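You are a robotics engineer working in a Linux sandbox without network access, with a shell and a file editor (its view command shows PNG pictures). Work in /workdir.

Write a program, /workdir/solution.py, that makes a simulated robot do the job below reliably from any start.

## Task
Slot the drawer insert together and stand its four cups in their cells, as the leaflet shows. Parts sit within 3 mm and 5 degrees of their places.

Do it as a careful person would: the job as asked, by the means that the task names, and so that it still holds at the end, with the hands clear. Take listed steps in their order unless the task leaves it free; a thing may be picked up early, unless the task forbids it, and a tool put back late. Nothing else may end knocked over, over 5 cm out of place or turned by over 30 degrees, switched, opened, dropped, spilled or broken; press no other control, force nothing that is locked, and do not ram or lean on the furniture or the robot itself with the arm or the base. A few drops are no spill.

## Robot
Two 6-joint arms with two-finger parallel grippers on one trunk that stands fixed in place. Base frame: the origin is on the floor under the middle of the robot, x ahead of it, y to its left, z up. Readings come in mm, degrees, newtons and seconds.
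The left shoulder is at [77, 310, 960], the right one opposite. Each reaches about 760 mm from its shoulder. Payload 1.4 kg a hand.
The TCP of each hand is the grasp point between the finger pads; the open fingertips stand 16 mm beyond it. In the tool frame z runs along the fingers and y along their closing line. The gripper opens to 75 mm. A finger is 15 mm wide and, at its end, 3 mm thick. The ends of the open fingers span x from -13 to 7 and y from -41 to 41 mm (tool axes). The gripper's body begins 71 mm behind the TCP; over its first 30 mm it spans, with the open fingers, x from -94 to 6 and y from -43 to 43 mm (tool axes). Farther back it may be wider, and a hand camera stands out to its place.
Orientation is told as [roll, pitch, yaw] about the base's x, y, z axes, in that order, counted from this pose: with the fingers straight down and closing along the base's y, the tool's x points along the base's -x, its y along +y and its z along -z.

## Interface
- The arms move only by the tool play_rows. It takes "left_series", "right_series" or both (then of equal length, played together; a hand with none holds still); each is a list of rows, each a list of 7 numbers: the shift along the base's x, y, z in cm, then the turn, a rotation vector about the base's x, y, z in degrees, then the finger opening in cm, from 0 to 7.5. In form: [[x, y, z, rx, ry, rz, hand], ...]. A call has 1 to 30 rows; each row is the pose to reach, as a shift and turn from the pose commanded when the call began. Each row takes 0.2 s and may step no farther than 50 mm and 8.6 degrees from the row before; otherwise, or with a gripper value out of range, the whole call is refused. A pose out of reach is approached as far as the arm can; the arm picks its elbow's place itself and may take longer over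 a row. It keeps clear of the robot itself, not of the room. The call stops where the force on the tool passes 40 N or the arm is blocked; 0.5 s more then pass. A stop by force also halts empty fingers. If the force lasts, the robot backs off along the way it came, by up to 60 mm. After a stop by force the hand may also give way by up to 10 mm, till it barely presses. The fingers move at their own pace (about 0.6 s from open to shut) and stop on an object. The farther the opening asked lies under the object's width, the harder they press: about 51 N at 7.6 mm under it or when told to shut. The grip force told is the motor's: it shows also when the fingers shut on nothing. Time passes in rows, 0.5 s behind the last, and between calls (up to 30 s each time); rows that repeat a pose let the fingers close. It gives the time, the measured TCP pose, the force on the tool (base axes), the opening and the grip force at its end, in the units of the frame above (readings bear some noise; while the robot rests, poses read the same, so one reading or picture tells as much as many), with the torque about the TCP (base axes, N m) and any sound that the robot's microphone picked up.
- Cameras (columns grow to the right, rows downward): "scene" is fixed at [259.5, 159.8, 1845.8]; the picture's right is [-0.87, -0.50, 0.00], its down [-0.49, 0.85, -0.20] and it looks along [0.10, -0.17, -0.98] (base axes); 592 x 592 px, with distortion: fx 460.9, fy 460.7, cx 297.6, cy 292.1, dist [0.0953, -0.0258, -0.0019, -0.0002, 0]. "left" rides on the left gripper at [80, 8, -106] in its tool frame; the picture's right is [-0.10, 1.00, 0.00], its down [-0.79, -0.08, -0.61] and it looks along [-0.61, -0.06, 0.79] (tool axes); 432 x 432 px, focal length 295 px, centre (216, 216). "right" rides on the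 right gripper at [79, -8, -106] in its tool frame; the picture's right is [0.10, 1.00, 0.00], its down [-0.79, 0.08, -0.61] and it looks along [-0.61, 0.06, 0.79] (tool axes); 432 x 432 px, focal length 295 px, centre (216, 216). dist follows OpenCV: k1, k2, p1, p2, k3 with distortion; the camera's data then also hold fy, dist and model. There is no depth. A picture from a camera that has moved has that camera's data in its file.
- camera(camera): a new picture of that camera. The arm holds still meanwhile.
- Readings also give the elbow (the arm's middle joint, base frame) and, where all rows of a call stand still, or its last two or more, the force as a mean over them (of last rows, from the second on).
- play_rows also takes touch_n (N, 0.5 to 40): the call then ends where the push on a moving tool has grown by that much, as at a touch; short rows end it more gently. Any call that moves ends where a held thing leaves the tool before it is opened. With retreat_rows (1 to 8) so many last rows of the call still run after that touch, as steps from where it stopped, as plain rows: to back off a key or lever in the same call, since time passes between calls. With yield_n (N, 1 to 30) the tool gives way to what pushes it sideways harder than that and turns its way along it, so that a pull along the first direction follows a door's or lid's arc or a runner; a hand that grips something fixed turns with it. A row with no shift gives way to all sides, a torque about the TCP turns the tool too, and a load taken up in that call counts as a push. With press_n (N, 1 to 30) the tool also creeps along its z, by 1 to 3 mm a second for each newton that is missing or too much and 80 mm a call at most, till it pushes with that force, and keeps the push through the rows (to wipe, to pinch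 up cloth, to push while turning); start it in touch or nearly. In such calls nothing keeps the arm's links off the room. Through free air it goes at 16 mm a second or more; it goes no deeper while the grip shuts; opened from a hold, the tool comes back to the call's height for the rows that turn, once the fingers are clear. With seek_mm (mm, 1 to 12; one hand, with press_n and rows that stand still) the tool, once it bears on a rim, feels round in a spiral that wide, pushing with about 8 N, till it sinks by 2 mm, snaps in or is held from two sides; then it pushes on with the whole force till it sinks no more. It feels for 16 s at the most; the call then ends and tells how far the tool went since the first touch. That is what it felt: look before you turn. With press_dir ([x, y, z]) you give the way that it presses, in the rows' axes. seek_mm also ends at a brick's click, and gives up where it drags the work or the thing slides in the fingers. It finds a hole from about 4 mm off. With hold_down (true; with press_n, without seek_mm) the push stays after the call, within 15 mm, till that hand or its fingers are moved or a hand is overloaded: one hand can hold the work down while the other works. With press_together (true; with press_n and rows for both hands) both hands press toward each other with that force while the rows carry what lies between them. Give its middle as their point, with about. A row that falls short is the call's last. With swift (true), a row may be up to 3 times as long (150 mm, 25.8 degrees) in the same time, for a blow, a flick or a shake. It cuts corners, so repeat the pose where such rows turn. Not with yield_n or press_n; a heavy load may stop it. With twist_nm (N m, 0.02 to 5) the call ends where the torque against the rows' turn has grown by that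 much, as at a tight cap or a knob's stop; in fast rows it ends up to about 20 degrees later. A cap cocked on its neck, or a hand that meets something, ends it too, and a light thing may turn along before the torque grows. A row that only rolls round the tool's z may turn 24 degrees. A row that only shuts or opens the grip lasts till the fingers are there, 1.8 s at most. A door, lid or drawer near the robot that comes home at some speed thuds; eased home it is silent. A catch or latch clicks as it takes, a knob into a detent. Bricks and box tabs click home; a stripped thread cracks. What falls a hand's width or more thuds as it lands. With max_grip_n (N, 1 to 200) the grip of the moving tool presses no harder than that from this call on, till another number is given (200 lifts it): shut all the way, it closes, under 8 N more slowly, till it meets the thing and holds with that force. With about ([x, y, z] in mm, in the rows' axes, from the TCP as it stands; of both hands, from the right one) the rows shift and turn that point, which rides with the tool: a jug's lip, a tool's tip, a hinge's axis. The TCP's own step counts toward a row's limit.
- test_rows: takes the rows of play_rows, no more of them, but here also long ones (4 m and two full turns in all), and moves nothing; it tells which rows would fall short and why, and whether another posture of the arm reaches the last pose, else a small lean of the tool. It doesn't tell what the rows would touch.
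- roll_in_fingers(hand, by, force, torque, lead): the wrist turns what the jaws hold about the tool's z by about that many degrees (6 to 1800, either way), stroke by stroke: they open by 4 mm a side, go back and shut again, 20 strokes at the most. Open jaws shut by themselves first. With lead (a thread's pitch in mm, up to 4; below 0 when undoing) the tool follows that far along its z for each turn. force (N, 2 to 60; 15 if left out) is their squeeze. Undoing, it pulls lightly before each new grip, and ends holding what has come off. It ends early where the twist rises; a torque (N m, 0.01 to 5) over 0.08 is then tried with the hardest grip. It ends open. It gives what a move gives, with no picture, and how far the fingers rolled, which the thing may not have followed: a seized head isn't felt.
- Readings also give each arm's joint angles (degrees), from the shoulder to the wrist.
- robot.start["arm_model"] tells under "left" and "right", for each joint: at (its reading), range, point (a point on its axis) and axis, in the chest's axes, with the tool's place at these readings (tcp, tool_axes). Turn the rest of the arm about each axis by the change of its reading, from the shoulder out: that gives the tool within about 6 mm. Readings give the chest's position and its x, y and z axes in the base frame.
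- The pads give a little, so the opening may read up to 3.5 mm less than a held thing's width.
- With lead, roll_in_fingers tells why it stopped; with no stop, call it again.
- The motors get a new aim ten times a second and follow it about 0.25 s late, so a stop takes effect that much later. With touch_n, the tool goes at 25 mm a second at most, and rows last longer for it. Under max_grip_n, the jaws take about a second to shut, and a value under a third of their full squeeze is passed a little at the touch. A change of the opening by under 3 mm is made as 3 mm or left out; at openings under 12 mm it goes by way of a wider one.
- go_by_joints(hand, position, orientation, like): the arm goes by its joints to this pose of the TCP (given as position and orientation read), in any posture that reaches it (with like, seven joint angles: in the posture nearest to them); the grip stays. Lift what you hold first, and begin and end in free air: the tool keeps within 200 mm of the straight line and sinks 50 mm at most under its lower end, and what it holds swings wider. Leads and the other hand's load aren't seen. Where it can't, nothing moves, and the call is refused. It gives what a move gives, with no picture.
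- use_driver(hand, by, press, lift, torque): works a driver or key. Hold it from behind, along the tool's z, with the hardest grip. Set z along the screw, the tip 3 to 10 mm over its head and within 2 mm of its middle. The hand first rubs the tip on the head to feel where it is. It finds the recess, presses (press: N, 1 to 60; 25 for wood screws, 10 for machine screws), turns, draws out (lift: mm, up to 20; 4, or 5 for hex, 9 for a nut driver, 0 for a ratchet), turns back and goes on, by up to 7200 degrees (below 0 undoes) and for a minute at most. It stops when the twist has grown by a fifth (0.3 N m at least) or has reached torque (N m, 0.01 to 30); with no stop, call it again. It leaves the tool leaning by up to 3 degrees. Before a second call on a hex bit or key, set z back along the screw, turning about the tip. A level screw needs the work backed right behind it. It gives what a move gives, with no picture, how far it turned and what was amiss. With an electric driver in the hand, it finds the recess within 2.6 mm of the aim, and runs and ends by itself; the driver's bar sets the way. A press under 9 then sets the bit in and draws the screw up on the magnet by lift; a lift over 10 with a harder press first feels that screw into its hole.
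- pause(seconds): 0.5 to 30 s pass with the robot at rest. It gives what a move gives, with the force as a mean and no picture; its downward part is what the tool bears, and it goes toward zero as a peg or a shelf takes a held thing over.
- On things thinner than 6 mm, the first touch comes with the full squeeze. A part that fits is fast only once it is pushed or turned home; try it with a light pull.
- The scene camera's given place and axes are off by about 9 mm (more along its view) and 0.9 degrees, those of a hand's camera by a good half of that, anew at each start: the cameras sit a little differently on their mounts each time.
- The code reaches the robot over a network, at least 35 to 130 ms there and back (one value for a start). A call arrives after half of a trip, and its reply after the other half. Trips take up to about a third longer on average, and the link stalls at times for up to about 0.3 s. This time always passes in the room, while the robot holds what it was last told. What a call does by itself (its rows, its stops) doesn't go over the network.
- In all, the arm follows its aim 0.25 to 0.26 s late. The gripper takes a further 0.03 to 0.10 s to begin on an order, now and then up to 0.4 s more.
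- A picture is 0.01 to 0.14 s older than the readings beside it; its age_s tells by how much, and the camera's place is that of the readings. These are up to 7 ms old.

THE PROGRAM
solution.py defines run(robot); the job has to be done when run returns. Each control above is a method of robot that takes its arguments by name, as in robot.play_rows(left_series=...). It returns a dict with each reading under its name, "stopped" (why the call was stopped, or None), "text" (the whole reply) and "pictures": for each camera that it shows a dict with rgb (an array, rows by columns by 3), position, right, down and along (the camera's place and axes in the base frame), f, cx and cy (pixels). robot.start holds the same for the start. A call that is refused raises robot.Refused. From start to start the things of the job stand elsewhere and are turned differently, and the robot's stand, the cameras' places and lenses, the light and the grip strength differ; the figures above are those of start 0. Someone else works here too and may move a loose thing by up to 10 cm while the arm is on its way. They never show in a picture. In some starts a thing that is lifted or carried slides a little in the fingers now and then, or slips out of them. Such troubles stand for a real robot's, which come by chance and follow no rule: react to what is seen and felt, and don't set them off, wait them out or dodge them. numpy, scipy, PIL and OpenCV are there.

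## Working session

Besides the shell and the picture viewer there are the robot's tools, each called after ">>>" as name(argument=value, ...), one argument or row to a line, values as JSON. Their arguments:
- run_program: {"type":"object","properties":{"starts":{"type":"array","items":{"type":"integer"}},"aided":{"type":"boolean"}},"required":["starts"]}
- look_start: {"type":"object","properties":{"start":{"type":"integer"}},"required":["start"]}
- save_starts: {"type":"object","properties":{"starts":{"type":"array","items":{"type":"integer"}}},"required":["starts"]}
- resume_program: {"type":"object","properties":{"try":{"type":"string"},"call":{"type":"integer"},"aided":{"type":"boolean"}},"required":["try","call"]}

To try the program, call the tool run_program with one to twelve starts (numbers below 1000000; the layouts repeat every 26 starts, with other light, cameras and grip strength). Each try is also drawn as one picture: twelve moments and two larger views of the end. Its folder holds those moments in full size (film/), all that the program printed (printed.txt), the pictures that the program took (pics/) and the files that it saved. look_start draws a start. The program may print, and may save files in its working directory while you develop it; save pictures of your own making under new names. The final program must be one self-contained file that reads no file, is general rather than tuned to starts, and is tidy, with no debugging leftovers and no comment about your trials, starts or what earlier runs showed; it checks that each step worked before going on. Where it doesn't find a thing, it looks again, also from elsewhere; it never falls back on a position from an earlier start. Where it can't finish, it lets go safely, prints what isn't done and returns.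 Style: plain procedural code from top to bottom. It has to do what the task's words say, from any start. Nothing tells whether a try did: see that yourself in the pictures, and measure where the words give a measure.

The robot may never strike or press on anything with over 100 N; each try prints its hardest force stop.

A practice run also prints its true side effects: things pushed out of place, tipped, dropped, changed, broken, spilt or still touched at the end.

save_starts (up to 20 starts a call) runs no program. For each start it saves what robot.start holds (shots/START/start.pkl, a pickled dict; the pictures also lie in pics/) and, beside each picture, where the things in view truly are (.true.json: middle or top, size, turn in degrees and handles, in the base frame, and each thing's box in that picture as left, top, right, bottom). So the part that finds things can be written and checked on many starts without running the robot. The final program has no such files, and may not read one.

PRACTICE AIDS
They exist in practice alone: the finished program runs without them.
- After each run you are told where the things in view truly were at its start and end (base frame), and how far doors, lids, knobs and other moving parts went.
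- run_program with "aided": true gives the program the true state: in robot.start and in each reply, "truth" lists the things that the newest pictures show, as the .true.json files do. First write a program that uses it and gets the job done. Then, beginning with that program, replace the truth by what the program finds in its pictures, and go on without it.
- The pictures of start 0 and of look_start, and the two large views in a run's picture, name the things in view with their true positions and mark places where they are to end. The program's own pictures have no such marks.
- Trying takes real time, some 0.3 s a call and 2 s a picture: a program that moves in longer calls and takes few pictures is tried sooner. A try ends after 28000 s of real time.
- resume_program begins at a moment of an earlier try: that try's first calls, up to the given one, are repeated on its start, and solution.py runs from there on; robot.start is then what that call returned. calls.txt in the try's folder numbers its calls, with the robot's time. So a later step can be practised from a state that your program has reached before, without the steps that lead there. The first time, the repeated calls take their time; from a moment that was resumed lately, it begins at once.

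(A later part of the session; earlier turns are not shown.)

```bash
cd /workdir; cat src/d_vision.py src/e_motion.py
```

```text
# ---------------------------------------------------------------- seeing

CHANNELS = np.array([[1 / 3, 1 / 3, 1 / 3], [1.6, -1.6, 0], [0.5, 0.5, -1]]).T   # brightness and two hues


def project(picture, points):
    """Pixels of points that are given in the camera's axes."""
    z = np.maximum(points[..., 2], 1e-3)
    x, y = points[..., 0] / z, points[..., 1] / z
    if picture.get("dist") is not None:
        k1, k2, p1, p2, k3 = picture["dist"]
        r = np.minimum(x * x + y * y, 1.5)
        x, y = x * k + 2 * p1 * x * y + p2 * (r + 2 * x * x), y * k + p1 * (r + 2 * y * y) + 2 * p2 * x * y
    return np.stack([picture["f"] * x + picture["cx"], picture.get("fy", picture["f"]) * y + picture["cy"]], -1)


def rays(picture, pixels):
    K = np.array([[picture["f"], 0, picture["cx"]], [0, picture.get("fy", picture["f"]), picture["cy"]], [0, 0, 1]])
    dist = picture.get("dist")
    flat = cv2.undistortPoints(pixels.reshape(-1, 1, 2), K, None if dist is None else np.asarray(dist, float))
    return np.c_[flat.reshape(-1, 2), np.ones(len(flat))]


def hand_solids(hand, T, gap):
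    """Point clouds whose hulls hold the fingers, the gripper, its motor and its camera."""
    fingers = [(FINGER + [0, gap / 2, 0]) * [1, s, 1] for s in (1, -1)]
    rest = [GRIPPER_BODY, corners([-80, -8, -36, 36, -200, -110]), corners([-10, 98, -18, 18, -124, -90]) + [0, 8 * SIDE[hand], 0]]
    return [carry(T, cloud) for cloud in fingers + rest]


def robot_mask(view):
    """The pixels that the robot itself may cover."""
    picture, to_camera = view["picture"], inv(where(view["camera"]))
    mask = np.zeros(picture["rgb"].shape[:2], np.uint8)
    for hand in HANDS:
        clouds = hand_solids(hand, where(hand), arms[hand]["gap"])
        if view["camera"] == hand + " camera":
            clouds = clouds[:3]
        else:
            joints = chain(hand, true_joints(hand, arms[hand]["q"], now["x"]))[1]
            cube = corners([-40, 40] * 3)
            clouds += [np.vstack([a + cube, b + cube]) for a, b in zip(joints[1:4], joints[2:5])]
        for cloud in clouds:
            points = carry(to_camera, cloud)
            front, behind = points[points[:, 2] > 8][:, None], points[points[:, 2] <= 8][None]
            if len(front):
                cut = front + (behind - front) * ((front[..., 2:] - 8) / (front[..., 2:] - behind[..., 2:]))
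                pixels = project(picture, np.vstack([front[:, 0], cut.reshape(-1, 3)]))
                cv2.fillConvexPoly(mask, cv2.convexHull(np.clip(pixels, -2e4, 2e4).astype(np.int32)), 1)
    return cv2.dilate(mask, np.ones((9, 9), np.uint8)) > 0


def snap(camera):
    """Take a picture; the view is good for as long as the arms stand still."""
    reply = now["robot"].camera(camera=camera)
    take_readings(reply)
    if camera in HANDS:
        loosen(camera, [0.08, 0.08, 0.08, 0.03, 0.03, 0.03])
    picture = reply["pictures"][camera]
    view = {"camera": camera + " camera", "picture": picture, "rgb": picture["rgb"].astype(np.float32)}
    view["mask"] = robot_mask(view)
    return view


def solids(x):
    return {name: where(name, x) for name, thing in things.items()
            if thing["shape"] is not None and len(thing["shape"]["boxes"]) and known(name)}


def cast(origin, directions, poses):
    """How far each ray goes, and roughly what colour (as a logarithm) it meets there."""
    reach, colour = np.full(len(directions), np.inf), np.full((len(directions), 3), np.nan)
    for name, T in poses.items():
        shape = things[name]["shape"]
        start, along = carry(inv(T), origin), directions @ T[:3, :3]
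        step = 1 / np.where(np.abs(along) < 1e-9, 1e-9, along)
        low, high = shape["boxes"][:, 0::2] - start, shape["boxes"][:, 1::2] - start
        a, b = low.min(0) * step, high.max(0) * step
        near = np.flatnonzero(np.minimum(a, b).max(1) <= np.maximum(a, b).min(1))
        a, b = low * step[near, None], high * step[near, None]
        entry = np.minimum(a, b)
        t = entry.max(2)
        t[(t > np.maximum(a, b).min(2)) | (t < 0)] = np.inf
        first = np.arange(len(near)), t.argmin(1)
        hit = t[first] < reach[near]
        t, face, near = t[first][hit], entry[first][hit].argmax(1), near[hit]
        shade = 0.6 * (1 - np.abs(T[2, face])) + 0.6 * inside(shape["dark"], start + along[near] * t[:, None])
        reach[near], colour[near] = t, shape["colour"] - shade[:, None]
    return reach, colour


def visible_edges(view, name, x, poses):
    """The pieces of a thing's edges that should show in the view, and how they should look."""
    shape, picture = things[name]["shape"], view["picture"]
    T, camera = where(name, x), where(view["camera"], x)
    to_camera = inv(camera) @ T
    middles, spans = shape["middles"].copy(), shape["spans"]
    outward = np.cross(middles - inv(to_camera)[:3, 3], spans)
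    outward /= norm(outward, axis=1)[:, None]
    bulge, radii = (outward * shape["bulges"]).sum(1), norm(shape["bulges"], axis=1)
    usable = np.abs(bulge) >= 0.707 * radii
    middles += outward * (np.sign(bulge) * radii)[:, None]
    a, b = (project(picture, carry(to_camera, middles + s * spans)) for s in (-1, 1))
    size = view["mask"].shape[0]
    usable &= (carry(to_camera, middles)[:, 2] > 25) & (norm(b - a, axis=1) > 1.5)
    usable &= (np.minimum(a, b).min(1) > 3) & (np.maximum(a, b).max(1) < size - 4)
    own_fingers = not len(shape["boxes"])
    if not own_fingers:
        for end in (a, b):
            column, row = np.clip(end, 0, size - 1).astype(int).T
            usable &= ~view["mask"][row, column]
    k = np.flatnonzero(usable)
    ends = carry(T, np.vstack([middles[k] - 0.7 * spans[k], middles[k] + 0.7 * spans[k]]))
    k = k[(cast(camera[:3, 3], ends - camera[:3, 3], poses)[0].reshape(2, -1) > 0.998).all(0)]
    if not len(k):
        return None
    points = carry(to_camera, middles[k])
    pixels, tangent = project(picture, points), (b - a)[k] / 2
    normal = tangent[:, ::-1] * [-1, 1] / norm(tangent, axis=1)[:, None]
    inward = ((project(picture, carry(to_camera, shape["middles"][k])) - pixels) * normal).sum(1)
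    beside = pixels + np.array([side + (side * inward > 0) * inward for side in (-2.2, -0.4, 0.4, 2.2)])[..., None] * normal
    colour = cast(camera[:3, 3], rays(picture, beside) @ camera[:3, :3].T, {} if own_fingers else poses)[1].reshape(4, -1, 3)
    alone = np.nan_to_num(np.abs(colour[0] - colour[1]) + np.abs(colour[2] - colour[3])).sum(1) < 0.05
    slope = np.stack([((project(picture, points + 0.1 * axis) - pixels) * normal).sum(1) * 10
                      for axis in to_camera[:3, :3].T], 1)
    return {"pixels": pixels, "tangent": tangent, "normal": normal, "alone": alone | (radii[k] > 0),
            "contrast": np.nan_to_num(colour[2] - colour[1]) @ CHANNELS, "index": k,
            "weight": np.clip(norm(tangent, axis=1) / 3, 0.3, 1),
            "slope": np.c_[slope, np.radians(np.cross(middles[k], slope))]}


def edge_strength(view, edges, offsets, spread):
    """At each offset across each piece: how much it looks like that edge, and the plain gradient."""
    grid = (edges["pixels"][:, None, None] + offsets[:, None, None] * edges["normal"][:, None, None]
            + np.linspace(-1, 1, 7)[:, None] * edges["tangent"][:, None, None]).astype(np.float32)
    strips = cv2.remap(view["rgb"], grid.reshape(len(grid), -1, 2), None, cv2.INTER_LINEAR,
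                       borderMode=cv2.BORDER_REPLICATE).reshape(len(grid), len(offsets), 7, 3)
    tones = np.log(strips + 15) @ CHANNELS
    steps = tones[:, spread:] - tones[:, :-spread]
    step, scatter = steps.mean(2), np.sqrt(steps.var(2).sum(2))
    size, expected = norm(step, axis=2), norm(edges["contrast"], axis=1)[:, None]
    agreement = (step * edges["contrast"][:, None]).sum(2) / (size * expected + 1e-6)
    against = np.clip((expected - 0.15) / 0.3, 0, 1) * np.clip(0.6 - agreement, 0, 1)
    plain = norm((strips[:, spread:] - strips[:, :-spread]).mean(2), axis=2)
    return size * size / (size + 0.7 * scatter + 1e-6) * (1 - 0.85 * against), plain


def all_edges(view, slopes, x):
    """The visible edges of several things, with their slopes taken to the fit's unknowns."""
    poses, found = solids(x), []
    for i, (name, slope) in enumerate(slopes.items()):
        edges = visible_edges(view, name, x, poses)
        if edges:
            found.append({**edges, "slope": edges["slope"] @ slope, "owner": np.full(len(edges["index"]), i)})
    return {key: np.concatenate([edges[key] for edges in found]) for key in found[0]} if found else None


def rough_fits(view, edges):
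    """The few best alignments within the uncertainty, by a random search from coarse to fine."""
    J, random = edges["slope"], now["random"]
    spread = np.sqrt((J * J).sum(1).mean())
    reach = int(np.clip(3.5 * spread + 5, 8, 80))
    strength = edge_strength(view, edges, np.arange(-reach - 1.0, reach + 2), 2)[0]
    peaks = np.where(strength >= maximum_filter1d(strength, 3, axis=1), strength / (strength + 0.12), 0)
    scales, ways = np.linalg.eigh(J.T @ J / len(J))
    scales = np.maximum(scales, 1e-9)
    trials = random.normal(size=(2500, J.shape[1])) * 1.25
    trials[0] = 0
    offsets, blur = np.arange(-reach, reach + 1), max(spread / 3.5, 1)
    while True:
        near = np.minimum(peaks @ np.exp(-0.5 * ((offsets[:, None] - offsets) / blur) ** 2), 1)
        gain = np.log(0.25 + 0.75 * near / (near.mean(1, keepdims=True) + 0.08)) * edges["weight"][:, None]
        gain = np.pad(gain, ((0, 0), (1, 1)), constant_values=-0.3).astype(np.float32)
        for _ in range(2):
            columns = np.clip(np.rint(trials @ J.T).astype(int) + reach + 1, 0, 2 * reach + 2)
            scores = gain[np.arange(len(J)), columns].sum(1) - (trials ** 2).sum(1)
            kept, rest = [], np.argsort(-scores)[:500]
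            while len(rest) and len(kept) < 12:
                kept.append(rest[0])
                rest = rest[((trials[rest] - trials[rest[0]]) @ ways) ** 2 @ scales > (1.2 * blur) ** 2]
            best, scores = trials[kept], scores[kept]
            jitter = random.normal(size=(70 * len(best), J.shape[1])) * random.uniform(0.3, 1, (70 * len(best), 1))
            trials = np.vstack([best, np.repeat(best, 70, 0) + (jitter * np.minimum(0.5 * blur / np.sqrt(scales), 0.6)) @ ways.T])
        if blur <= 1:
            return best[scores > scores[0] - 0.3 * abs(scores[0]) - 3][:4]
        blur = max(1, blur * 0.6)


def fine_fit(view, slopes, basis, u, windows):
    """Robust least squares on the nearest picture edges, to a fraction of a pixel."""
    for window in windows:
        edges = all_edges(view, slopes, now["x"] + basis @ u)
        if edges is None:
            return None
        offsets = np.arange(-window - 1.5, window + 1.6, 0.5)
        strength, plain = edge_strength(view, edges, offsets, 4)
        offsets = offsets[2:-2]
        strength *= np.pad((plain[:, 1:-1] >= plain[:, 2:]) & (plain[:, 1:-1] > plain[:, :-2]), ((0, 0), (1, 1)))
        rows = np.arange(len(strength))
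        k = np.clip((strength * np.exp(-0.5 * (offsets / window) ** 2)).argmax(1), 1, len(offsets) - 2)
        before, top, after = (plain[rows, k + d] for d in (-1, 0, 1))
        offset = offsets[k] + 0.25 * np.clip((before - after) / np.minimum(before - 2 * top + after, -1e-6), -1, 1)
        clear = strength[rows, k] ** 2 / (strength[rows, k] ** 2 + 0.08 ** 2)
        trust = clear * edges["weight"] * np.where(edges["alone"], 1, 0.25) / 0.6 ** 2
        J, change = edges["slope"], np.zeros(len(u))
        for scale in (0.6 * window, 0.4 * window, 0.6, 0.6):
            weight = trust / (1 + ((offset - J @ change) / scale) ** 2) ** 2
            information = J.T @ (J * weight[:, None]) + np.eye(len(u))
            change = np.linalg.solve(information, J.T @ (weight * offset) - u)
        u = u + change
    support = clear * np.exp(-0.5 * ((offset - J @ change) / 0.8) ** 2)
    return {"u": u, "covariance": inv(information), "score": (support - 0.3).sum() - 0.5 * u @ u,
            "count": support.sum(), "share": support.mean(), "edges": edges, "support": support}


def match(view, names):
    """The best fit of some things, with what stands in them, to a view. The filter stays as it is."""
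    owners = {part: name for name in names for part in with_load(name)} | {name: name for name in names}
    H = np.vstack([sensitivity(part, view["camera"]) for part in owners])
    scales, ways = np.linalg.eigh(H @ now["P"] @ H.T)
    basis = now["P"] @ H.T @ ways[:, scales > 1e-6] / np.sqrt(scales[scales > 1e-6])
    slopes = dict(zip(owners, np.split(H @ basis, len(owners))))
    edges = all_edges(view, slopes, now["x"])
    if edges is None:
        return None
    fits = [fine_fit(view, slopes, basis, u, (4, 2.5)) for u in [np.zeros(basis.shape[1]), *rough_fits(view, edges)]]
    fits = [fit for fit in fits if fit]
    fit = fits and fine_fit(view, slopes, basis, max(fits, key=lambda f: f["score"])["u"], (2, 1.5))
    if not fit:
        return None
    owner = np.array(list(owners.values()))[fit["edges"]["owner"]]
    found = {name: fit["support"][owner == name] for name in names}
    trace_fit(view, found, fit)  #DEV
    return {**fit, "basis": basis,
            "seen": [name for name, support in found.items() if support.sum() >= 8 and support.mean() >= 0.47],
            "missed": [name for name, support in found.items() if len(support) >= 10 and support.mean() < 0.47]}


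def accept(fit):
    basis = fit["basis"]
    now["x"] = now["x"] + basis @ fit["u"]
    now["P"] = now["P"] - basis @ (np.eye(len(fit["u"])) - fit["covariance"]) @ basis.T


def fit_further(view, names, fit):
    """Fit again, allowing that the missed things have moved. If that finds them, the filter allows it too."""
    x, P = now["x"], now["P"]
    best = fit["score"] + 4, fit, x, P
    held = [name for name in fit["missed"] if things[name]["parent"] in HANDS]
    for guess in (0, 13, -13, 26, -26) if held else (0,):
        now.update(x=x.copy(), P=P.copy())
        for name in fit["missed"]:
            if name in held:
                allow_slide(name, 6, 6, guess)
            else:
                loosen(name, [3, 2, 6, 2, 2, 1] if things[name]["parent"] else [20, 20, 0, 0, 0, 7])
        second = match(view, names)
        if second and second["score"] > best[0] and set(second["seen"]) & set(fit["missed"]):
            best = second["score"], second, now["x"], now["P"]
    note("  MISSED", fit["missed"], "->", best[1]["missed"])  #DEV
    now.update(x=best[2], P=best[3])
    return best[1]


def observe(view, names):
    """Fit things to a view and tell the filter. Gives those that were seen."""
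    names = [name for name in names if known(name)]
    fit = match(view, names) if names else None
    if fit and fit["missed"]:
        fit = fit_further(view, names, fit)
    if fit and fit["missed"]:
        names = [name for name in names if name not in fit["missed"]]
        fit = match(view, names) if names else None
    if not fit or not fit["seen"]:
        return []
    accept(fit)
    return fit["seen"]


def look(hand, *names):
    return observe(snap(hand), names)


# ---------------------------------------------------------------- moving

# How far each joint's command has to lead before the joint follows, going up and going down.
FRICTION = np.array([[0.4, 1.15, 0.75, 0.65, 0.65, 0.7], [0.4, 1.65, 0.9, 0.75, 0.7, 0.65]])


def play(commands, **options):
    """Play lists of commanded poses, one list a hand. False if the robot stopped short."""
    length = max(len(poses) for poses in commands.values())
    tracks = {hand: [arms[hand]["command"]] for hand in commands}
    for k in range(length):
        steps = {hand: (tracks[hand][-1], poses[min(k, len(poses) - 1)]) for hand, poses in commands.items()}
        n = int(max(max(norm(difference(*s)[:3]) / 48, norm(difference(*s)[3:]) / 8.3) for s in steps.values())) + 1
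        for hand, (a, b) in steps.items():
            tracks[hand] += [between(a, b, (i + 1) / n) for i in range(n)]
    for first in range(1, len(next(iter(tracks.values()))), 30):
        series = {}
        for hand, track in tracks.items():
            origin = arms[hand]["command"]
            series[hand + "_series"] = [[*map(float, (T[:3, 3] - origin[:3, 3]) / 10),
                                         *map(float, turn_vector(T[:3, :3] @ origin[:3, :3].T)),
                                         float(arms[hand]["opening"]) / 10] for T in track[first:first + 30]]
            arms[hand]["command"] = track[first:first + 30][-1]
        reply = now["robot"].play_rows(**series, **options)
        take_readings(reply)
        cut_short = reply["stopped"] or "out of reach" in reply["text"]
        for hand in tracks if cut_short else ():
            note("STOPPED", reply["stopped"], [l for l in reply["text"].split("\n") if "reach" in l])  #DEV
            arm = arms[hand]
            lead = np.clip(solve_joints(hand, arm["command"])[0] - arm["q"], -arm["band"][1], arm["band"][0])
            arm.update(command=chain(hand, arm["q"] + lead * (not reply["stopped"]))[2], adrift=True)
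        check_holds()
        if cut_short:
            return False
    return True


def check_holds():
    for hand in HANDS:
        name = arms[hand]["holds"]
        if name and arms[hand]["gap"] < size_of(name)[1]:
            arms[hand]["holds"] = None
            things[name]["known"] = False
            raise Mishap(f"the {name} slipped out of the {hand} hand")


def follow(paths, free=True):
    """Move along lists of joint angles, leading each joint by its friction.

    In free air, what is left over at the end corrects the friction, or after a stop the command itself.
    """
    commands, ends = {}, {}
    for hand, path in paths.items():
        arm = arms[hand]
        up, down = arm["band"]
        lead = np.clip(solve_joints(hand, arm["command"])[0] - arm["q"], -down, up)
        path = np.vstack([path, path[-1], path[-1]])
        turning_point, direction, commands[hand] = arm["q"], np.zeros(6), []
        for k, q in enumerate(path):
            step = path[min(k + 1, len(path) - 1)] - turning_point
            moves = (step * direction > 0) | (np.abs(step) > 0.07)
            direction = np.where(moves, np.sign(step), direction)
            turning_point = turning_point + moves * step
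            lead = np.where(direction > 0, up, np.where(direction < 0, -down, lead))
            aim = np.where(direction != 0, q, arm["q"]) + lead
            commands[hand].append(chain(hand, aim)[2])
        ends[hand] = (arm["q"], aim, direction)
    done = play(commands)
    for hand, (before, aim, direction) in ends.items() if done and free else ():
        arm = arms[hand]
        if arm["adrift"]:
            lead = np.where(direction > 0, arm["band"][0], -arm["band"][1])
            arm.update(command=chain(hand, np.where(direction != 0, arm["q"] + lead, aim))[2], adrift=False)
            continue
        for j in np.flatnonzero(direction):
            band, way = arm["band"], int(direction[j] < 0)
            share = 0.3 if abs(arm["q"][j] - before[j]) > 10 else 0.6
            band[way, j] += share * (direction[j] * (aim[j] - arm["q"][j]) - band[way, j])
        arm["band"] = np.clip(arm["band"], 0.3 * FRICTION, 1.7 * FRICTION + 0.2)
    return done


def eased(n):
    return (1 - np.cos(np.pi * np.arange(1, n + 1) / n)) / 2


def slide(hand, *goals, pace=10, free=True):
    """Move the tool on straight lines through true poses, by about pace mm a row."""
    path, start = [], where(hand)
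    for goal in goals:
        d = difference(start, goal)
        n = int((norm(d[:3]) + 3 * norm(d[3:])) / pace) + 1
        path += [joints_for(hand, between(start, goal, share))[0] for share in eased(n)]
        start = goal
    return follow({hand: np.clip(path, JOINT_LOW - [0, 0, 4, 2, 2, 3], JOINT_HIGH + 2)}, free)


def settle(hand, goal, within=1.0, tries=3):
    """Close the last millimetres to a true pose."""
    for _ in range(tries):
        d = difference(where(hand), goal)
        if norm(d[:3]) < within and norm(d[3:]) < 0.35 * within:
            break
        slide(hand, goal, pace=6)


def set_opening(hand, opening, force=None):
    if opening != arms[hand]["opening"]:
        arms[hand]["opening"] = opening
        play({hand: [arms[hand]["command"]] * (8 if force else 5)}, **({"max_grip_n": force} if force else {}))


# ---------------------------------------------------------------- keeping clear

TALLEST = 72   # nothing that the hands pass over stands higher
HAND_BALLS = np.array([[0, 0, 0, 25], [-12, 0, -38, 48], [-44, 0, -88, 66], [-44, 0, -160, 52], [30, 0, -112, 30], [80, 0, -106, 34]])


def reachable(hand, T, stretch=502):
    q, reach = joints_for(hand, T)
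    return reach < stretch and (q > JOINT_LOW).all() and (q < JOINT_HIGH).all()


def drawn_in(hand, T):
    """The pose, brought nearer to the shoulder if it is too far out."""
    inward = (shoulder_axis(hand) - T[:3, 3]) * [1, 1, 0]
    return pose(inward / norm(inward) * max(0, 1.1 * (joints_for(hand, T)[1] - 500))) @ T


def load_points(hand):
    """Points along the lower and upper side of what the hand holds, in the tool's axes."""
    name = arms[hand]["holds"]
    if not name:
        return np.zeros((0, 3))
    half, _, height = size_of(name)
    return carry(inv(where(hand)) @ where(name), [[x, 0, z] for x in np.linspace(-half, half, 7) for z in (0, height)])


def arm_balls(hand, T):
    """Balls that cover the arm and its load with the tool at T, each as middle and radius."""
    joints = chain(hand, solve_joints(hand, T)[0])[1]
    links = [[*(a + share * (b - a)), 48] for a, b in zip(joints[1:3], joints[2:4]) for share in (0.25, 0.5, 0.75, 1)]
    load = carry(T, load_points(hand))
    return np.vstack([np.c_[carry(T, HAND_BALLS[:, :3]), HAND_BALLS[:, 3]], links, np.c_[load, np.full(len(load), 25)]])


def fine_balls(hand, T, gap):
    """Small balls along the fingers and the gripper's lower side, and a roomy one round the camera."""
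    share = np.linspace(0, 1, 6)[:, None]
    finger = np.vstack([(1 - share) * [x, gap / 2 + 1, 15, 2] + share * [far, gap / 2 + 9, -62, 9] for x, far in ((4, 6), (-6, -52))])
    body = [[x, y, -80, 18] for x in (-88, -44, 0) for y in (-40, 0, 40)]
    balls = np.vstack([finger, finger * [1, -1, 1, 1], body, [82, 8 * SIDE[hand], -108, 32]])
    return np.c_[carry(T, balls[:, :3]), balls[:, 3]]


def clearance(balls, others):
    return (norm(balls[:, None, :3] - others[:, :3], axis=2) - balls[:, 3:] - others[:, 3]).min()


def room(balls, ignore):
    """The least distance between some balls and the known things."""
    gaps = []
    for name, T in solids(now["x"]).items():
        if name not in ignore:
            boxes, points = things[name]["shape"]["boxes"], carry(inv(T), balls[:, :3])
            outside = np.maximum(np.maximum(boxes[:, 0::2].min(0) - points, points - boxes[:, 1::2].max(0)), 0)
            gaps.append((norm(outside, axis=1) - balls[:, 3]).min())
    return min(gaps)


def rest_pose(hand):
    return tool_pose((280, 450 * SIDE[hand], TABLE_Z + 250), 0, 5)


def best_way(hand, start, T):
    """A path of joint angles to a true pose, over the things and past the other arm, and its margin."""
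    end, others, load = joints_for(hand, T)[0], arm_balls(OTHER[hand], where(OTHER[hand])), load_points(hand)
    rows = int(max(norm(chain(hand, start)[2][:3, 3] - T[:3, 3]) / 28, np.abs(end - start).max() / 5)) + 3
    ways = []
    for up, back in ((0, 0), (40, 0), (100, 0), (40, 90), (150, 90)):
        path, margins = [], []
        for share in [0, *eased(rows + (up + back) // 15)]:
            arch = np.sin(np.pi * share) ** 0.6 if 0 < share < 1 else 0
            bent = pose([-back * arch, 0, up * arch]) @ chain(hand, start + share * (end - start))[2]
            path.append(np.clip(solve_joints(hand, bent)[0], JOINT_LOW - 4, JOINT_HIGH + 4))
            tool = true_tool(hand, path[-1], now["x"])
            balls = fine_balls(hand, tool, arms[hand]["gap"])
            lowest = np.r_[balls[:, 2] - balls[:, 3], carry(tool, load)[:, 2]].min()
            margins.append([lowest - TABLE_Z - TALLEST - 15, clearance(arm_balls(hand, tool), others) - 42])
        excused = np.minimum(np.minimum(margins[0], [margins[-1][0], margins[-1][1] if arms[OTHER[hand]]["holds"] else 0]) - 2, 0)
        ways.append(((margins - excused).min(), path[1:]))
        if ways[-1][0] >= 0:
            break
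    return max(ways, key=lambda way: way[0])


def travel(hand, T):
    """Go through free air to a true pose; if the other arm is in the way, go round or park it."""
    other = OTHER[hand]
    margin, path = best_way(hand, arms[hand]["q"], T)
    if margin < 0:
        mover = hand if arms[other]["holds"] else other
        note("   parks", mover, margin)  #DEV
        follow({mover: best_way(mover, arms[mover]["q"], rest_pose(mover))[1]})
        margin, path = best_way(hand, arms[hand]["q"], T)
    if margin < -15 or not follow({hand: path}):
        raise Mishap(f"the {hand} arm's way is blocked")


def view_pose(hand, target, yaw, slant, distance):
    """The tool's pose from which its camera sees the target, at that slant from the vertical, clear of the fingers."""
    sight = tool_pose((0, 0, 0), yaw, slant)[:3, 2]
    return tool_pose(target - distance * sight, yaw, slant - 24) @ pose([-80, -8 * SIDE[hand], 106])


def go_to_view(hand, points, yaw, slant, distance, busy=()):
    """Go to the pose nearest to the wished view that sees the points past the other arm's busy poses."""
    points = np.atleast_2d(points)
    others = np.vstack([arm_balls(OTHER[hand], T) for T in busy or [rest_pose(OTHER[hand])]])
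    changes = [(a, b, c) for a in range(-75, 76, 15) for b in range(-30, 31, 10) for c in range(0, 241, 40)]
    for a, b, c in sorted(changes, key=lambda v: norm(np.divide(v, [30, 15, 70]))):
        T = view_pose(hand, points.mean(0), yaw + a, slant + b, distance + c)
        if not 20 < slant + b < 72 or T[2, 3] < TABLE_Z + 125 or T[0, 3] < 200 or not reachable(hand, T, 495):
            continue
        lens = carry(T, [80, 0, -106])
        sights = np.array([[*(lens + share * (p - lens)), 0] for p in points for share in np.arange(0.2, 0.7, 0.1)])
        if clearance(arm_balls(hand, T), others) > 58 and clearance(sights, others) > 0:
            note("   view", hand, yaw + a, slant + b, distance + c)  #DEV
            return travel(hand, T)
    raise Mishap("there is no place to look from")
```

```bash
cd /workdir; cat src/f_find.py src/g_hand.py
```

```text
# ---------------------------------------------------------------- spotting things in a picture

BRIGHTNESS, REDNESS, TEALNESS = (0.3, 0.5, 0.2), (1, -0.6, -0.2), (-1, 0.5, 0.5)


def tones_at(view, points):
    """Logarithms of the picture's colours at a grid of points; hidden ones get the usual tone."""
    points = carry(inv(where(view["camera"])), points)
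    pixels = project(view["picture"], points).astype(np.float32)
    hidden = cv2.remap(view["mask"].astype(np.uint8), pixels, None, cv2.INTER_NEAREST, borderValue=1) > 0
    tones = np.log(cv2.remap(view["rgb"], pixels, None, cv2.INTER_LINEAR) + 15)
    hidden |= points[..., 2] < 20
    if not hidden.all():
        tones[hidden] = np.median(tones[~hidden], 0)
    return tones


def stencil(inner, outer, yaw, radius, cell):
    """A filter that takes the mean over some rectangles, less the mean over the rest of some larger ones."""
    grid = np.arange(-radius, radius + 0.01, cell / 2)
    points = np.stack(np.meshgrid(grid, grid, [0.0], indexing="ij"), -1).reshape(-1, 3) @ turn([0, 0, yaw])
    core, rest = (inside(np.array([[*r, -1, 1] for r in group], float), points) for group in (inner, outer))
    rest &= ~core
    weights = (core / core.sum() - rest / rest.sum()).reshape(len(grid), -1)
    return 4 * cv2.GaussianBlur(weights, (3, 3), 0)[::2, ::2].astype(np.float32)


def scan(view, heights, region, channel, patterns, yaws, number, apart):
    """The best places for patterns that all show at these heights over the table: score, x, y and yaw."""
    reach = max(np.hypot(max(map(abs, r[:2])), max(map(abs, r[2:]))) for _, outer in patterns for r in outer)
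    cell = 1 if reach < 100 else 2
    radius = int(reach / cell + 1) * cell
    xs, ys = (np.arange(low - radius, high + radius, cell) for low, high in (region[:2], region[2:]))
    planes = [np.stack(np.meshgrid(xs, ys, [TABLE_Z + z], indexing="ij"), -1)[:, :, 0] for z in heights]
    plan = np.mean([tones_at(view, plane) @ channel for plane in planes], 0).astype(np.float32)
    scores = np.array([np.min([cv2.matchTemplate(plan, stencil(*pattern, yaw, radius, cell), cv2.TM_CCORR)
                               for pattern in patterns], 0) for yaw in yaws])
    best, found = scores.max(0), []
    for _ in range(number):
        i, j = np.unravel_index(best.argmax(), best.shape)
        found.append((best[i, j], region[0] + cell * i, region[2] + cell * j, yaws[scores[:, i, j].argmax()]))
        cv2.circle(best, (int(j), int(i)), int(apart / cell), -9, -1)
    return found


def square(x, y):
    return [(-x, x, -y, y)]


def set_on_table(name, x, y, yaw, spread, turn_spread):
    put(name, None, pose([x, y, TABLE_Z], [0, 0, yaw]), [spread, spread, 0.1, 0.03, 0.03, turn_spread])


def try_places(view, name, places, spread, turn_spread, count):
    """Fit a thing at each of some places. Keep the best fit, or else count the thing as lost."""
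    best = None
    for place in places:
        set_on_table(name, *place[-3:], spread, turn_spread)
        fit = match(view, [name])
        if fit and fit["count"] >= count and fit["share"] >= 0.55 and (best is None or fit["score"] > best[1]["score"]):
            best = place, fit
    if best:
        set_on_table(name, *best[0][-3:], spread, turn_spread)
        accept(best[1])
    things[name]["known"] = best is not None


def spot_frame(view):
    pattern = square(FRAME_X, FRAME_Y), square(FRAME_X + 16, FRAME_Y + 16)
    found = scan(view, (0, FRAME_H), (340, 680, -280, 280), REDNESS, [pattern], np.arange(-30, 31, 3), 2, 30)
    try_places(view, "frame", found, 15, 3.5, 50)


def spot_rack(view):
    y = where("frame")[1, 3]
    tops = [(-size_of(name)[0], size_of(name)[0], RACK[name] - 3, RACK[name] + 3) for name in with_load("rack")[1:]]
    found = scan(view, [50], (400, 660, y + 140, y + 400), BRIGHTNESS, [(tops, square(150, 85))], np.arange(-10, 11, 2), 3, 22)
    try_places(view, "rack", found, 9, 3, 35)


def spot_holder(view):
    y = where("frame")[1, 3]
    blocks = [(x - 12, x + 12, -14, 14) for x in (-90, 90)], [(x - 22, x + 22, -20, 20) for x in (-90, 90)]
    found = scan(view, [12], (400, 660, y - 300, y - 100), BRIGHTNESS, [blocks], np.arange(-12, 13, 3), 3, 15)
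    try_places(view, "holder", found, 8, 3, 25)


def spot_cups(view):
    """Look for the cups whose places are not known, by the four bright sides of their rims."""
    y = where("frame")[1, 3]
    bands = [((22.8, 26.4), (17, 29)), ((-26.4, -22.8), (-29, -17))]
    sides = [([(*rim, -18, 18)], [(*band, -18, 18)]) for rim, band in bands]
    sides += [([(-18, 18, *rim)], [(-18, 18, *band)]) for rim, band in bands]
    for score, u, v, yaw in scan(view, [CUP_H], (330, 860, y - 520, y + 60), BRIGHTNESS, sides, np.arange(0, 90, 6), 8, 45):
        mouth = carry(pose([u, v, TABLE_Z], [0, 0, yaw]), corners([-12, 12, -12, 12, CUP_H - 8, CUP_H]))
        colour = "teal" if np.median(tones_at(view, mouth[None]) @ TEALNESS) > 0.2 else "white"
        missing = [name for name in CUPS if name.startswith(colour) and not known(name)]
        taken = [name for name in CUPS if known(name) and norm(where(name)[:2, 3] - [u, v]) < 45]
        if score > 0.11 and missing and not taken:
            note("   rim", colour, "%.2f %.0f %.0f" % (score, u, v))  #DEV
            try_places(view, missing[0], [(u, v, yaw)], 6, 5, 14)


def search(names, spot, hand, sights):
    """Look from one place after the other, at last with the scene camera, till the things are known.

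    A sight is x, y, yaw, slant and distance.
    """
    for sight in [*sights, None]:
        if all(known(name) for name in names):
            return
        if sight:
            go_to_view(hand, [*sight[:2], TABLE_Z + 45], *sight[2:])
        else:
            park()
        view = snap(hand if sight else "scene")
        observe(view, ["frame"])
        spot(view)
    if not all(known(name) for name in names):
        raise Mishap("cannot find the " + " and the ".join(name for name in names if not known(name)))


def park():
    for hand in sorted(HANDS, key=lambda hand: where(hand)[0, 3]):
        travel(hand, rest_pose(hand))


def find_frame(hand):
    s = SIDE[hand]
    search(["frame"], spot_frame, hand, [(490, 110 * s, -15 * s, 36, 480), (490, 0, -40 * s, 40, 480), (490, -60 * s, -30 * s, 45, 560)])


def find_rack():
    y = where("frame")[1, 3] + 240
    search(["rack"], spot_rack, "left", [(510, y, -10, 35, 340), (510, y, -30, 30, 460), (510, y + 50, 15, 35, 460)])


def find_holder():
    y = where("frame")[1, 3] - 165
    search(["holder"], spot_holder, "right", [(510, y, 5, 35, 340), (510, y, 40, 35, 300), (510, y - 30, 0, 30, 460)])


def find_cups():
    y = where("frame")[1, 3] - 280
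    search(CUPS, spot_cups, "right", [(450, y, 0, 24, 420), (670, y, 0, 40, 400), (690, y + 90, 25, 35, 330), (690, y - 90, -10, 35, 330),
                                      (430, y + 100, 25, 25, 330), (430, y - 100, -15, 25, 330), (560, y, 45, 35, 360)])


def find_front():
    """Tell by the grooves for the short dividers whether the frame's FRONT is the near or the far side."""
    votes = 0
    for hand, yaw in (("left", -40), ("right", 40), ("left", -70), ("right", 70)):
        go_to_view(hand, carry(where("frame"), [-20, 0, 40]), yaw, 42, 380)
        view = snap(hand)
        if observe(view, ["frame"]):
            for facing in (1, -1):
                things["frame"]["shape"] = frame_shape(facing)
                fit = match(view, ["frame"])
                votes += facing * fit["score"] if fit else 0
        note("   votes", votes)  #DEV
        now["facing"] = 1 if votes >= 0 else -1
        things["frame"]["shape"] = frame_shape(now["facing"])
        if abs(votes) > 8:
            return
    things["frame"]["known"] = False
    raise Mishap("cannot tell the frame's front")


# ---------------------------------------------------------------- taking hold and letting go

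def carrier(name):
    """The thing that stands on the table and bears this one, or else the thing itself."""
    parent = things[name]["parent"]
    return name if parent is None or parent in HANDS else parent


def close_on(hand, name, grip, hover, opening, width, force):
    """Come down on a thing under the hand camera's guidance and shut the fingers; grip is the tool's pose on it."""
    def above(height):
        return drawn_in(hand, raised(where(name) @ grip, height))

    set_opening(hand, 75)
    travel(hand, above(hover + 50))
    expected = where(name)
    for _ in range(2):
        if name not in look(hand, *dict.fromkeys([carrier(name), name])):
            things[carrier(name)]["known"] = False
            raise Mishap(f"the {name} is not where it was")
        if norm(difference(expected, where(name))[:3]) > 25:
            raise Mishap(f"the {name} has moved")
        slide(hand, above(hover))
    set_opening(hand, opening)
    settle(hand, above(hover))
    slide(hand, where(name) @ grip, pace=7)
    settle(hand, where(name) @ grip, tries=2)
    miss = difference(where(name) @ grip, where(hand))
    if norm(miss[:3]) < 6:
        set_opening(hand, 0, force)
    note("   grip", name, miss, "gap", arms[hand]["gap"], now["reply"][hand + "_gripper_force"])  #DEV
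    if not width - 4 < arms[hand]["gap"] < width + 2:
        let_go(hand, opening)
        raise Mishap(f"the {hand} hand missed the {name}")


def take(hand, name, grip, hover, opening, force):
    """Grip a part by its two faces; the pads square it up between them."""
    close_on(hand, name, grip, hover, opening, 2 * size_of(name)[1], force)
    held = inv(where(hand)) @ where(name)
    across = np.array([0, np.sign(held[1, 1]), 0])
    along = held[:3, 0] * [1, 0, 1] / norm(held[::2, 0])
    put(name, hand, pose(held[:3, 3] * [1, 0, 1], np.array([along, across, np.cross(along, across)]).T), [1.5, 0.4, 1.5, 0.5, 0.8, 0.5])
    arms[hand]["holds"] = name


def rise(hand, height):
    slide(hand, raised(where(hand), 30), drawn_in(hand, raised(where(hand), height)), pace=12, free=False)


def let_go(hand, opening):
    arms[hand]["holds"] = None
    set_opening(hand, opening)
    rise(hand, 85)
    set_opening(hand, 75)


def tool_for(hand, T):
    """The tool's pose that brings what the hand holds to T."""
    return T @ inv(where(arms[hand]["holds"])) @ where(hand)


# ---------------------------------------------------------------- moving the frame

def shift_frame(x, y):
    """Slide the frame over the table by its near wall."""
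    goal = pose([x, y, TABLE_Z])
    for _ in range(3):
        hand = "left" if y > 0 else "right"
        find_frame(hand)
        close_on(hand, "frame", tool_pose((WALL / 2 - FRAME_X, 30.25 * now["facing"], 44), -90 * SIDE[hand], 15), 46, 36, WALL, 200)
        grip = inv(where("frame")) @ where(hand)
        slide(hand, goal @ grip, pace=6, free=False)
        settle(hand, goal @ grip, within=2, tries=1)
        reached = where(hand) @ inv(grip)
        set_on_table("frame", *reached[:2, 3], heading(reached), 4, 2)
        let_go(hand, 36)
        go_to_view(hand, carry(where("frame"), [-20, 0, 40]), -40 * SIDE[hand], 42, 380)
        things["frame"]["known"] = "frame" in look(hand, "frame")
        miss = difference(goal, where("frame"))
        note("   frame", miss)  #DEV
        if known("frame") and norm(miss[:2]) < 12 and abs(miss[5]) < 3:
            return
    raise Mishap("the frame does not slide to its place")


def clear_lane(x):
    """The y at which the frame, at that x, has the most room between the things beside it."""
    sides = np.array([[u, v, 8, 0] for u in np.linspace(-FRAME_X, FRAME_X, 31) for v in (-FRAME_Y, FRAME_Y)])
    middle = (where("rack")[1, 3] - 82 + where("holder")[1, 3] + 14) / 2
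    return max(middle + np.arange(-12, 13, 2), key=lambda y: room(sides + [x, y, TABLE_Z, 0], ["table", *with_load("frame")]))


# ---------------------------------------------------------------- putting a part into the frame

def in_frame(x, y, z, yaw):
    """A pose that is told from the frame's FRONT, as the leaflet tells it."""
    return pose(r=[0, 0, 90 - 90 * now["facing"]]) @ pose([x, y, z], [0, 0, yaw])


def off_seat(name, seat):
    return difference(where("frame") @ seat, where(name))


def watch(name, hand):
    """Measure the held part against the frame with both cameras. Either may have slid a little."""
    allow_slide(name, 1, 25 / size_of(name)[0] + 0.6)
    loosen("frame", [0.5, 0.5, 0, 0, 0, 0.15])
    seen = look(OTHER[hand], "frame", name) + look(hand, "frame", name)
    note("   in hand", now["x"][things[name]["slot"]])  #DEV
    return "frame" in seen and name in seen


def too_high(name, T):
    """How much higher than at T, in the frame, some corner of the part's foot is."""
    half, thick, _ = size_of(name)
    return carry(inv(where("frame") @ T) @ where(name), corners([-half, half, -thick, thick, 0, 0]))[:, 2].max()


def lower_in(hand, name, steps):
    """Line the held part up at the first of some poses in the frame and lower it through the others."""
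    for attempt in range(5):
        goal = tool_for(hand, where("frame") @ steps[0])
        slide(hand, goal)
        settle(hand, goal, tries=2)
        sure = watch(name, hand)
        miss = off_seat(name, steps[0])
        note("   hover", miss, sure)  #DEV
        if attempt and sure and norm(miss[:3]) < 2.5 and norm(miss[3:]) < 1.5:
            break
    if not sure or norm(miss[:3]) > 5:
        return False
    for T in steps[1:]:
        slide(hand, tool_for(hand, where("frame") @ T), pace=4, free=False)
        watch(name, hand)
        note("   step", off_seat(name, T), "high %.1f" % too_high(name, T), "F", np.array(now["reply"][hand + "_ft_force"]))  #DEV
        if too_high(name, T) > 7.5:
            return False
    return True


def is_seated(name, seat):
    miss = off_seat(name, seat)
    return norm(miss[:2]) < 3.5 and too_high(name, seat) < 3.5 and norm(miss[3:]) < 4


def insert(hand, name, seat, steps, opening):
    """Carry the held part over the frame, put it into its seat, let go and check. False if it is still held."""
    watcher = OTHER[hand]
    half, _, height = size_of(name)
    for attempt in range(3):
        find_frame(watcher)
        high, low = (drawn_in(hand, tool_for(hand, raised(where("frame") @ seat, lift))) for lift in (100 - seat[2, 3], 0))
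        travel(hand, high)
        ends = carry(where("frame") @ seat, [[-half, 0, height + 5], [half, 0, height + 5]])
        yaw = 20 if abs(seat[1, 0]) > 0.5 else 75
        go_to_view(watcher, ends, -SIDE[watcher] * (yaw + 20 * (attempt % 2)), 50, 240 + half / 2, [high, low])
        allow_slide(name, 3, 100 / half + 1)
        if "frame" not in look(watcher, "frame", name) + look(hand, "frame", name):
            things["frame"]["known"] = False
        elif lower_in(hand, name, [seat @ step for step in steps]):
            break
        else:
            note("   NOT IN")  #DEV
            rise(hand, max(30, 90 - seat[2, 3] - off_seat(name, seat)[2]))
    else:
        return False
    put(name, "frame", seat, [1, 1, 1.5, 0.7, 0.5, 0.5])
    let_go(hand, opening)
    seen = look(watcher, "frame", name)
    if name not in seen:
        go_to_view(hand, ends, -40 * SIDE[hand], 35, 320)
        seen = look(hand, "frame", name)
    note("   SEAT", name, off_seat(name, seat), name in seen)  #DEV
    if name not in seen or not is_seated(name, seat):
        raise Mishap(f"the {name} did not stay in its place")
    put(name, "frame", seat, np.zeros(6))
    now["done"][name] = seat
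    return True
```

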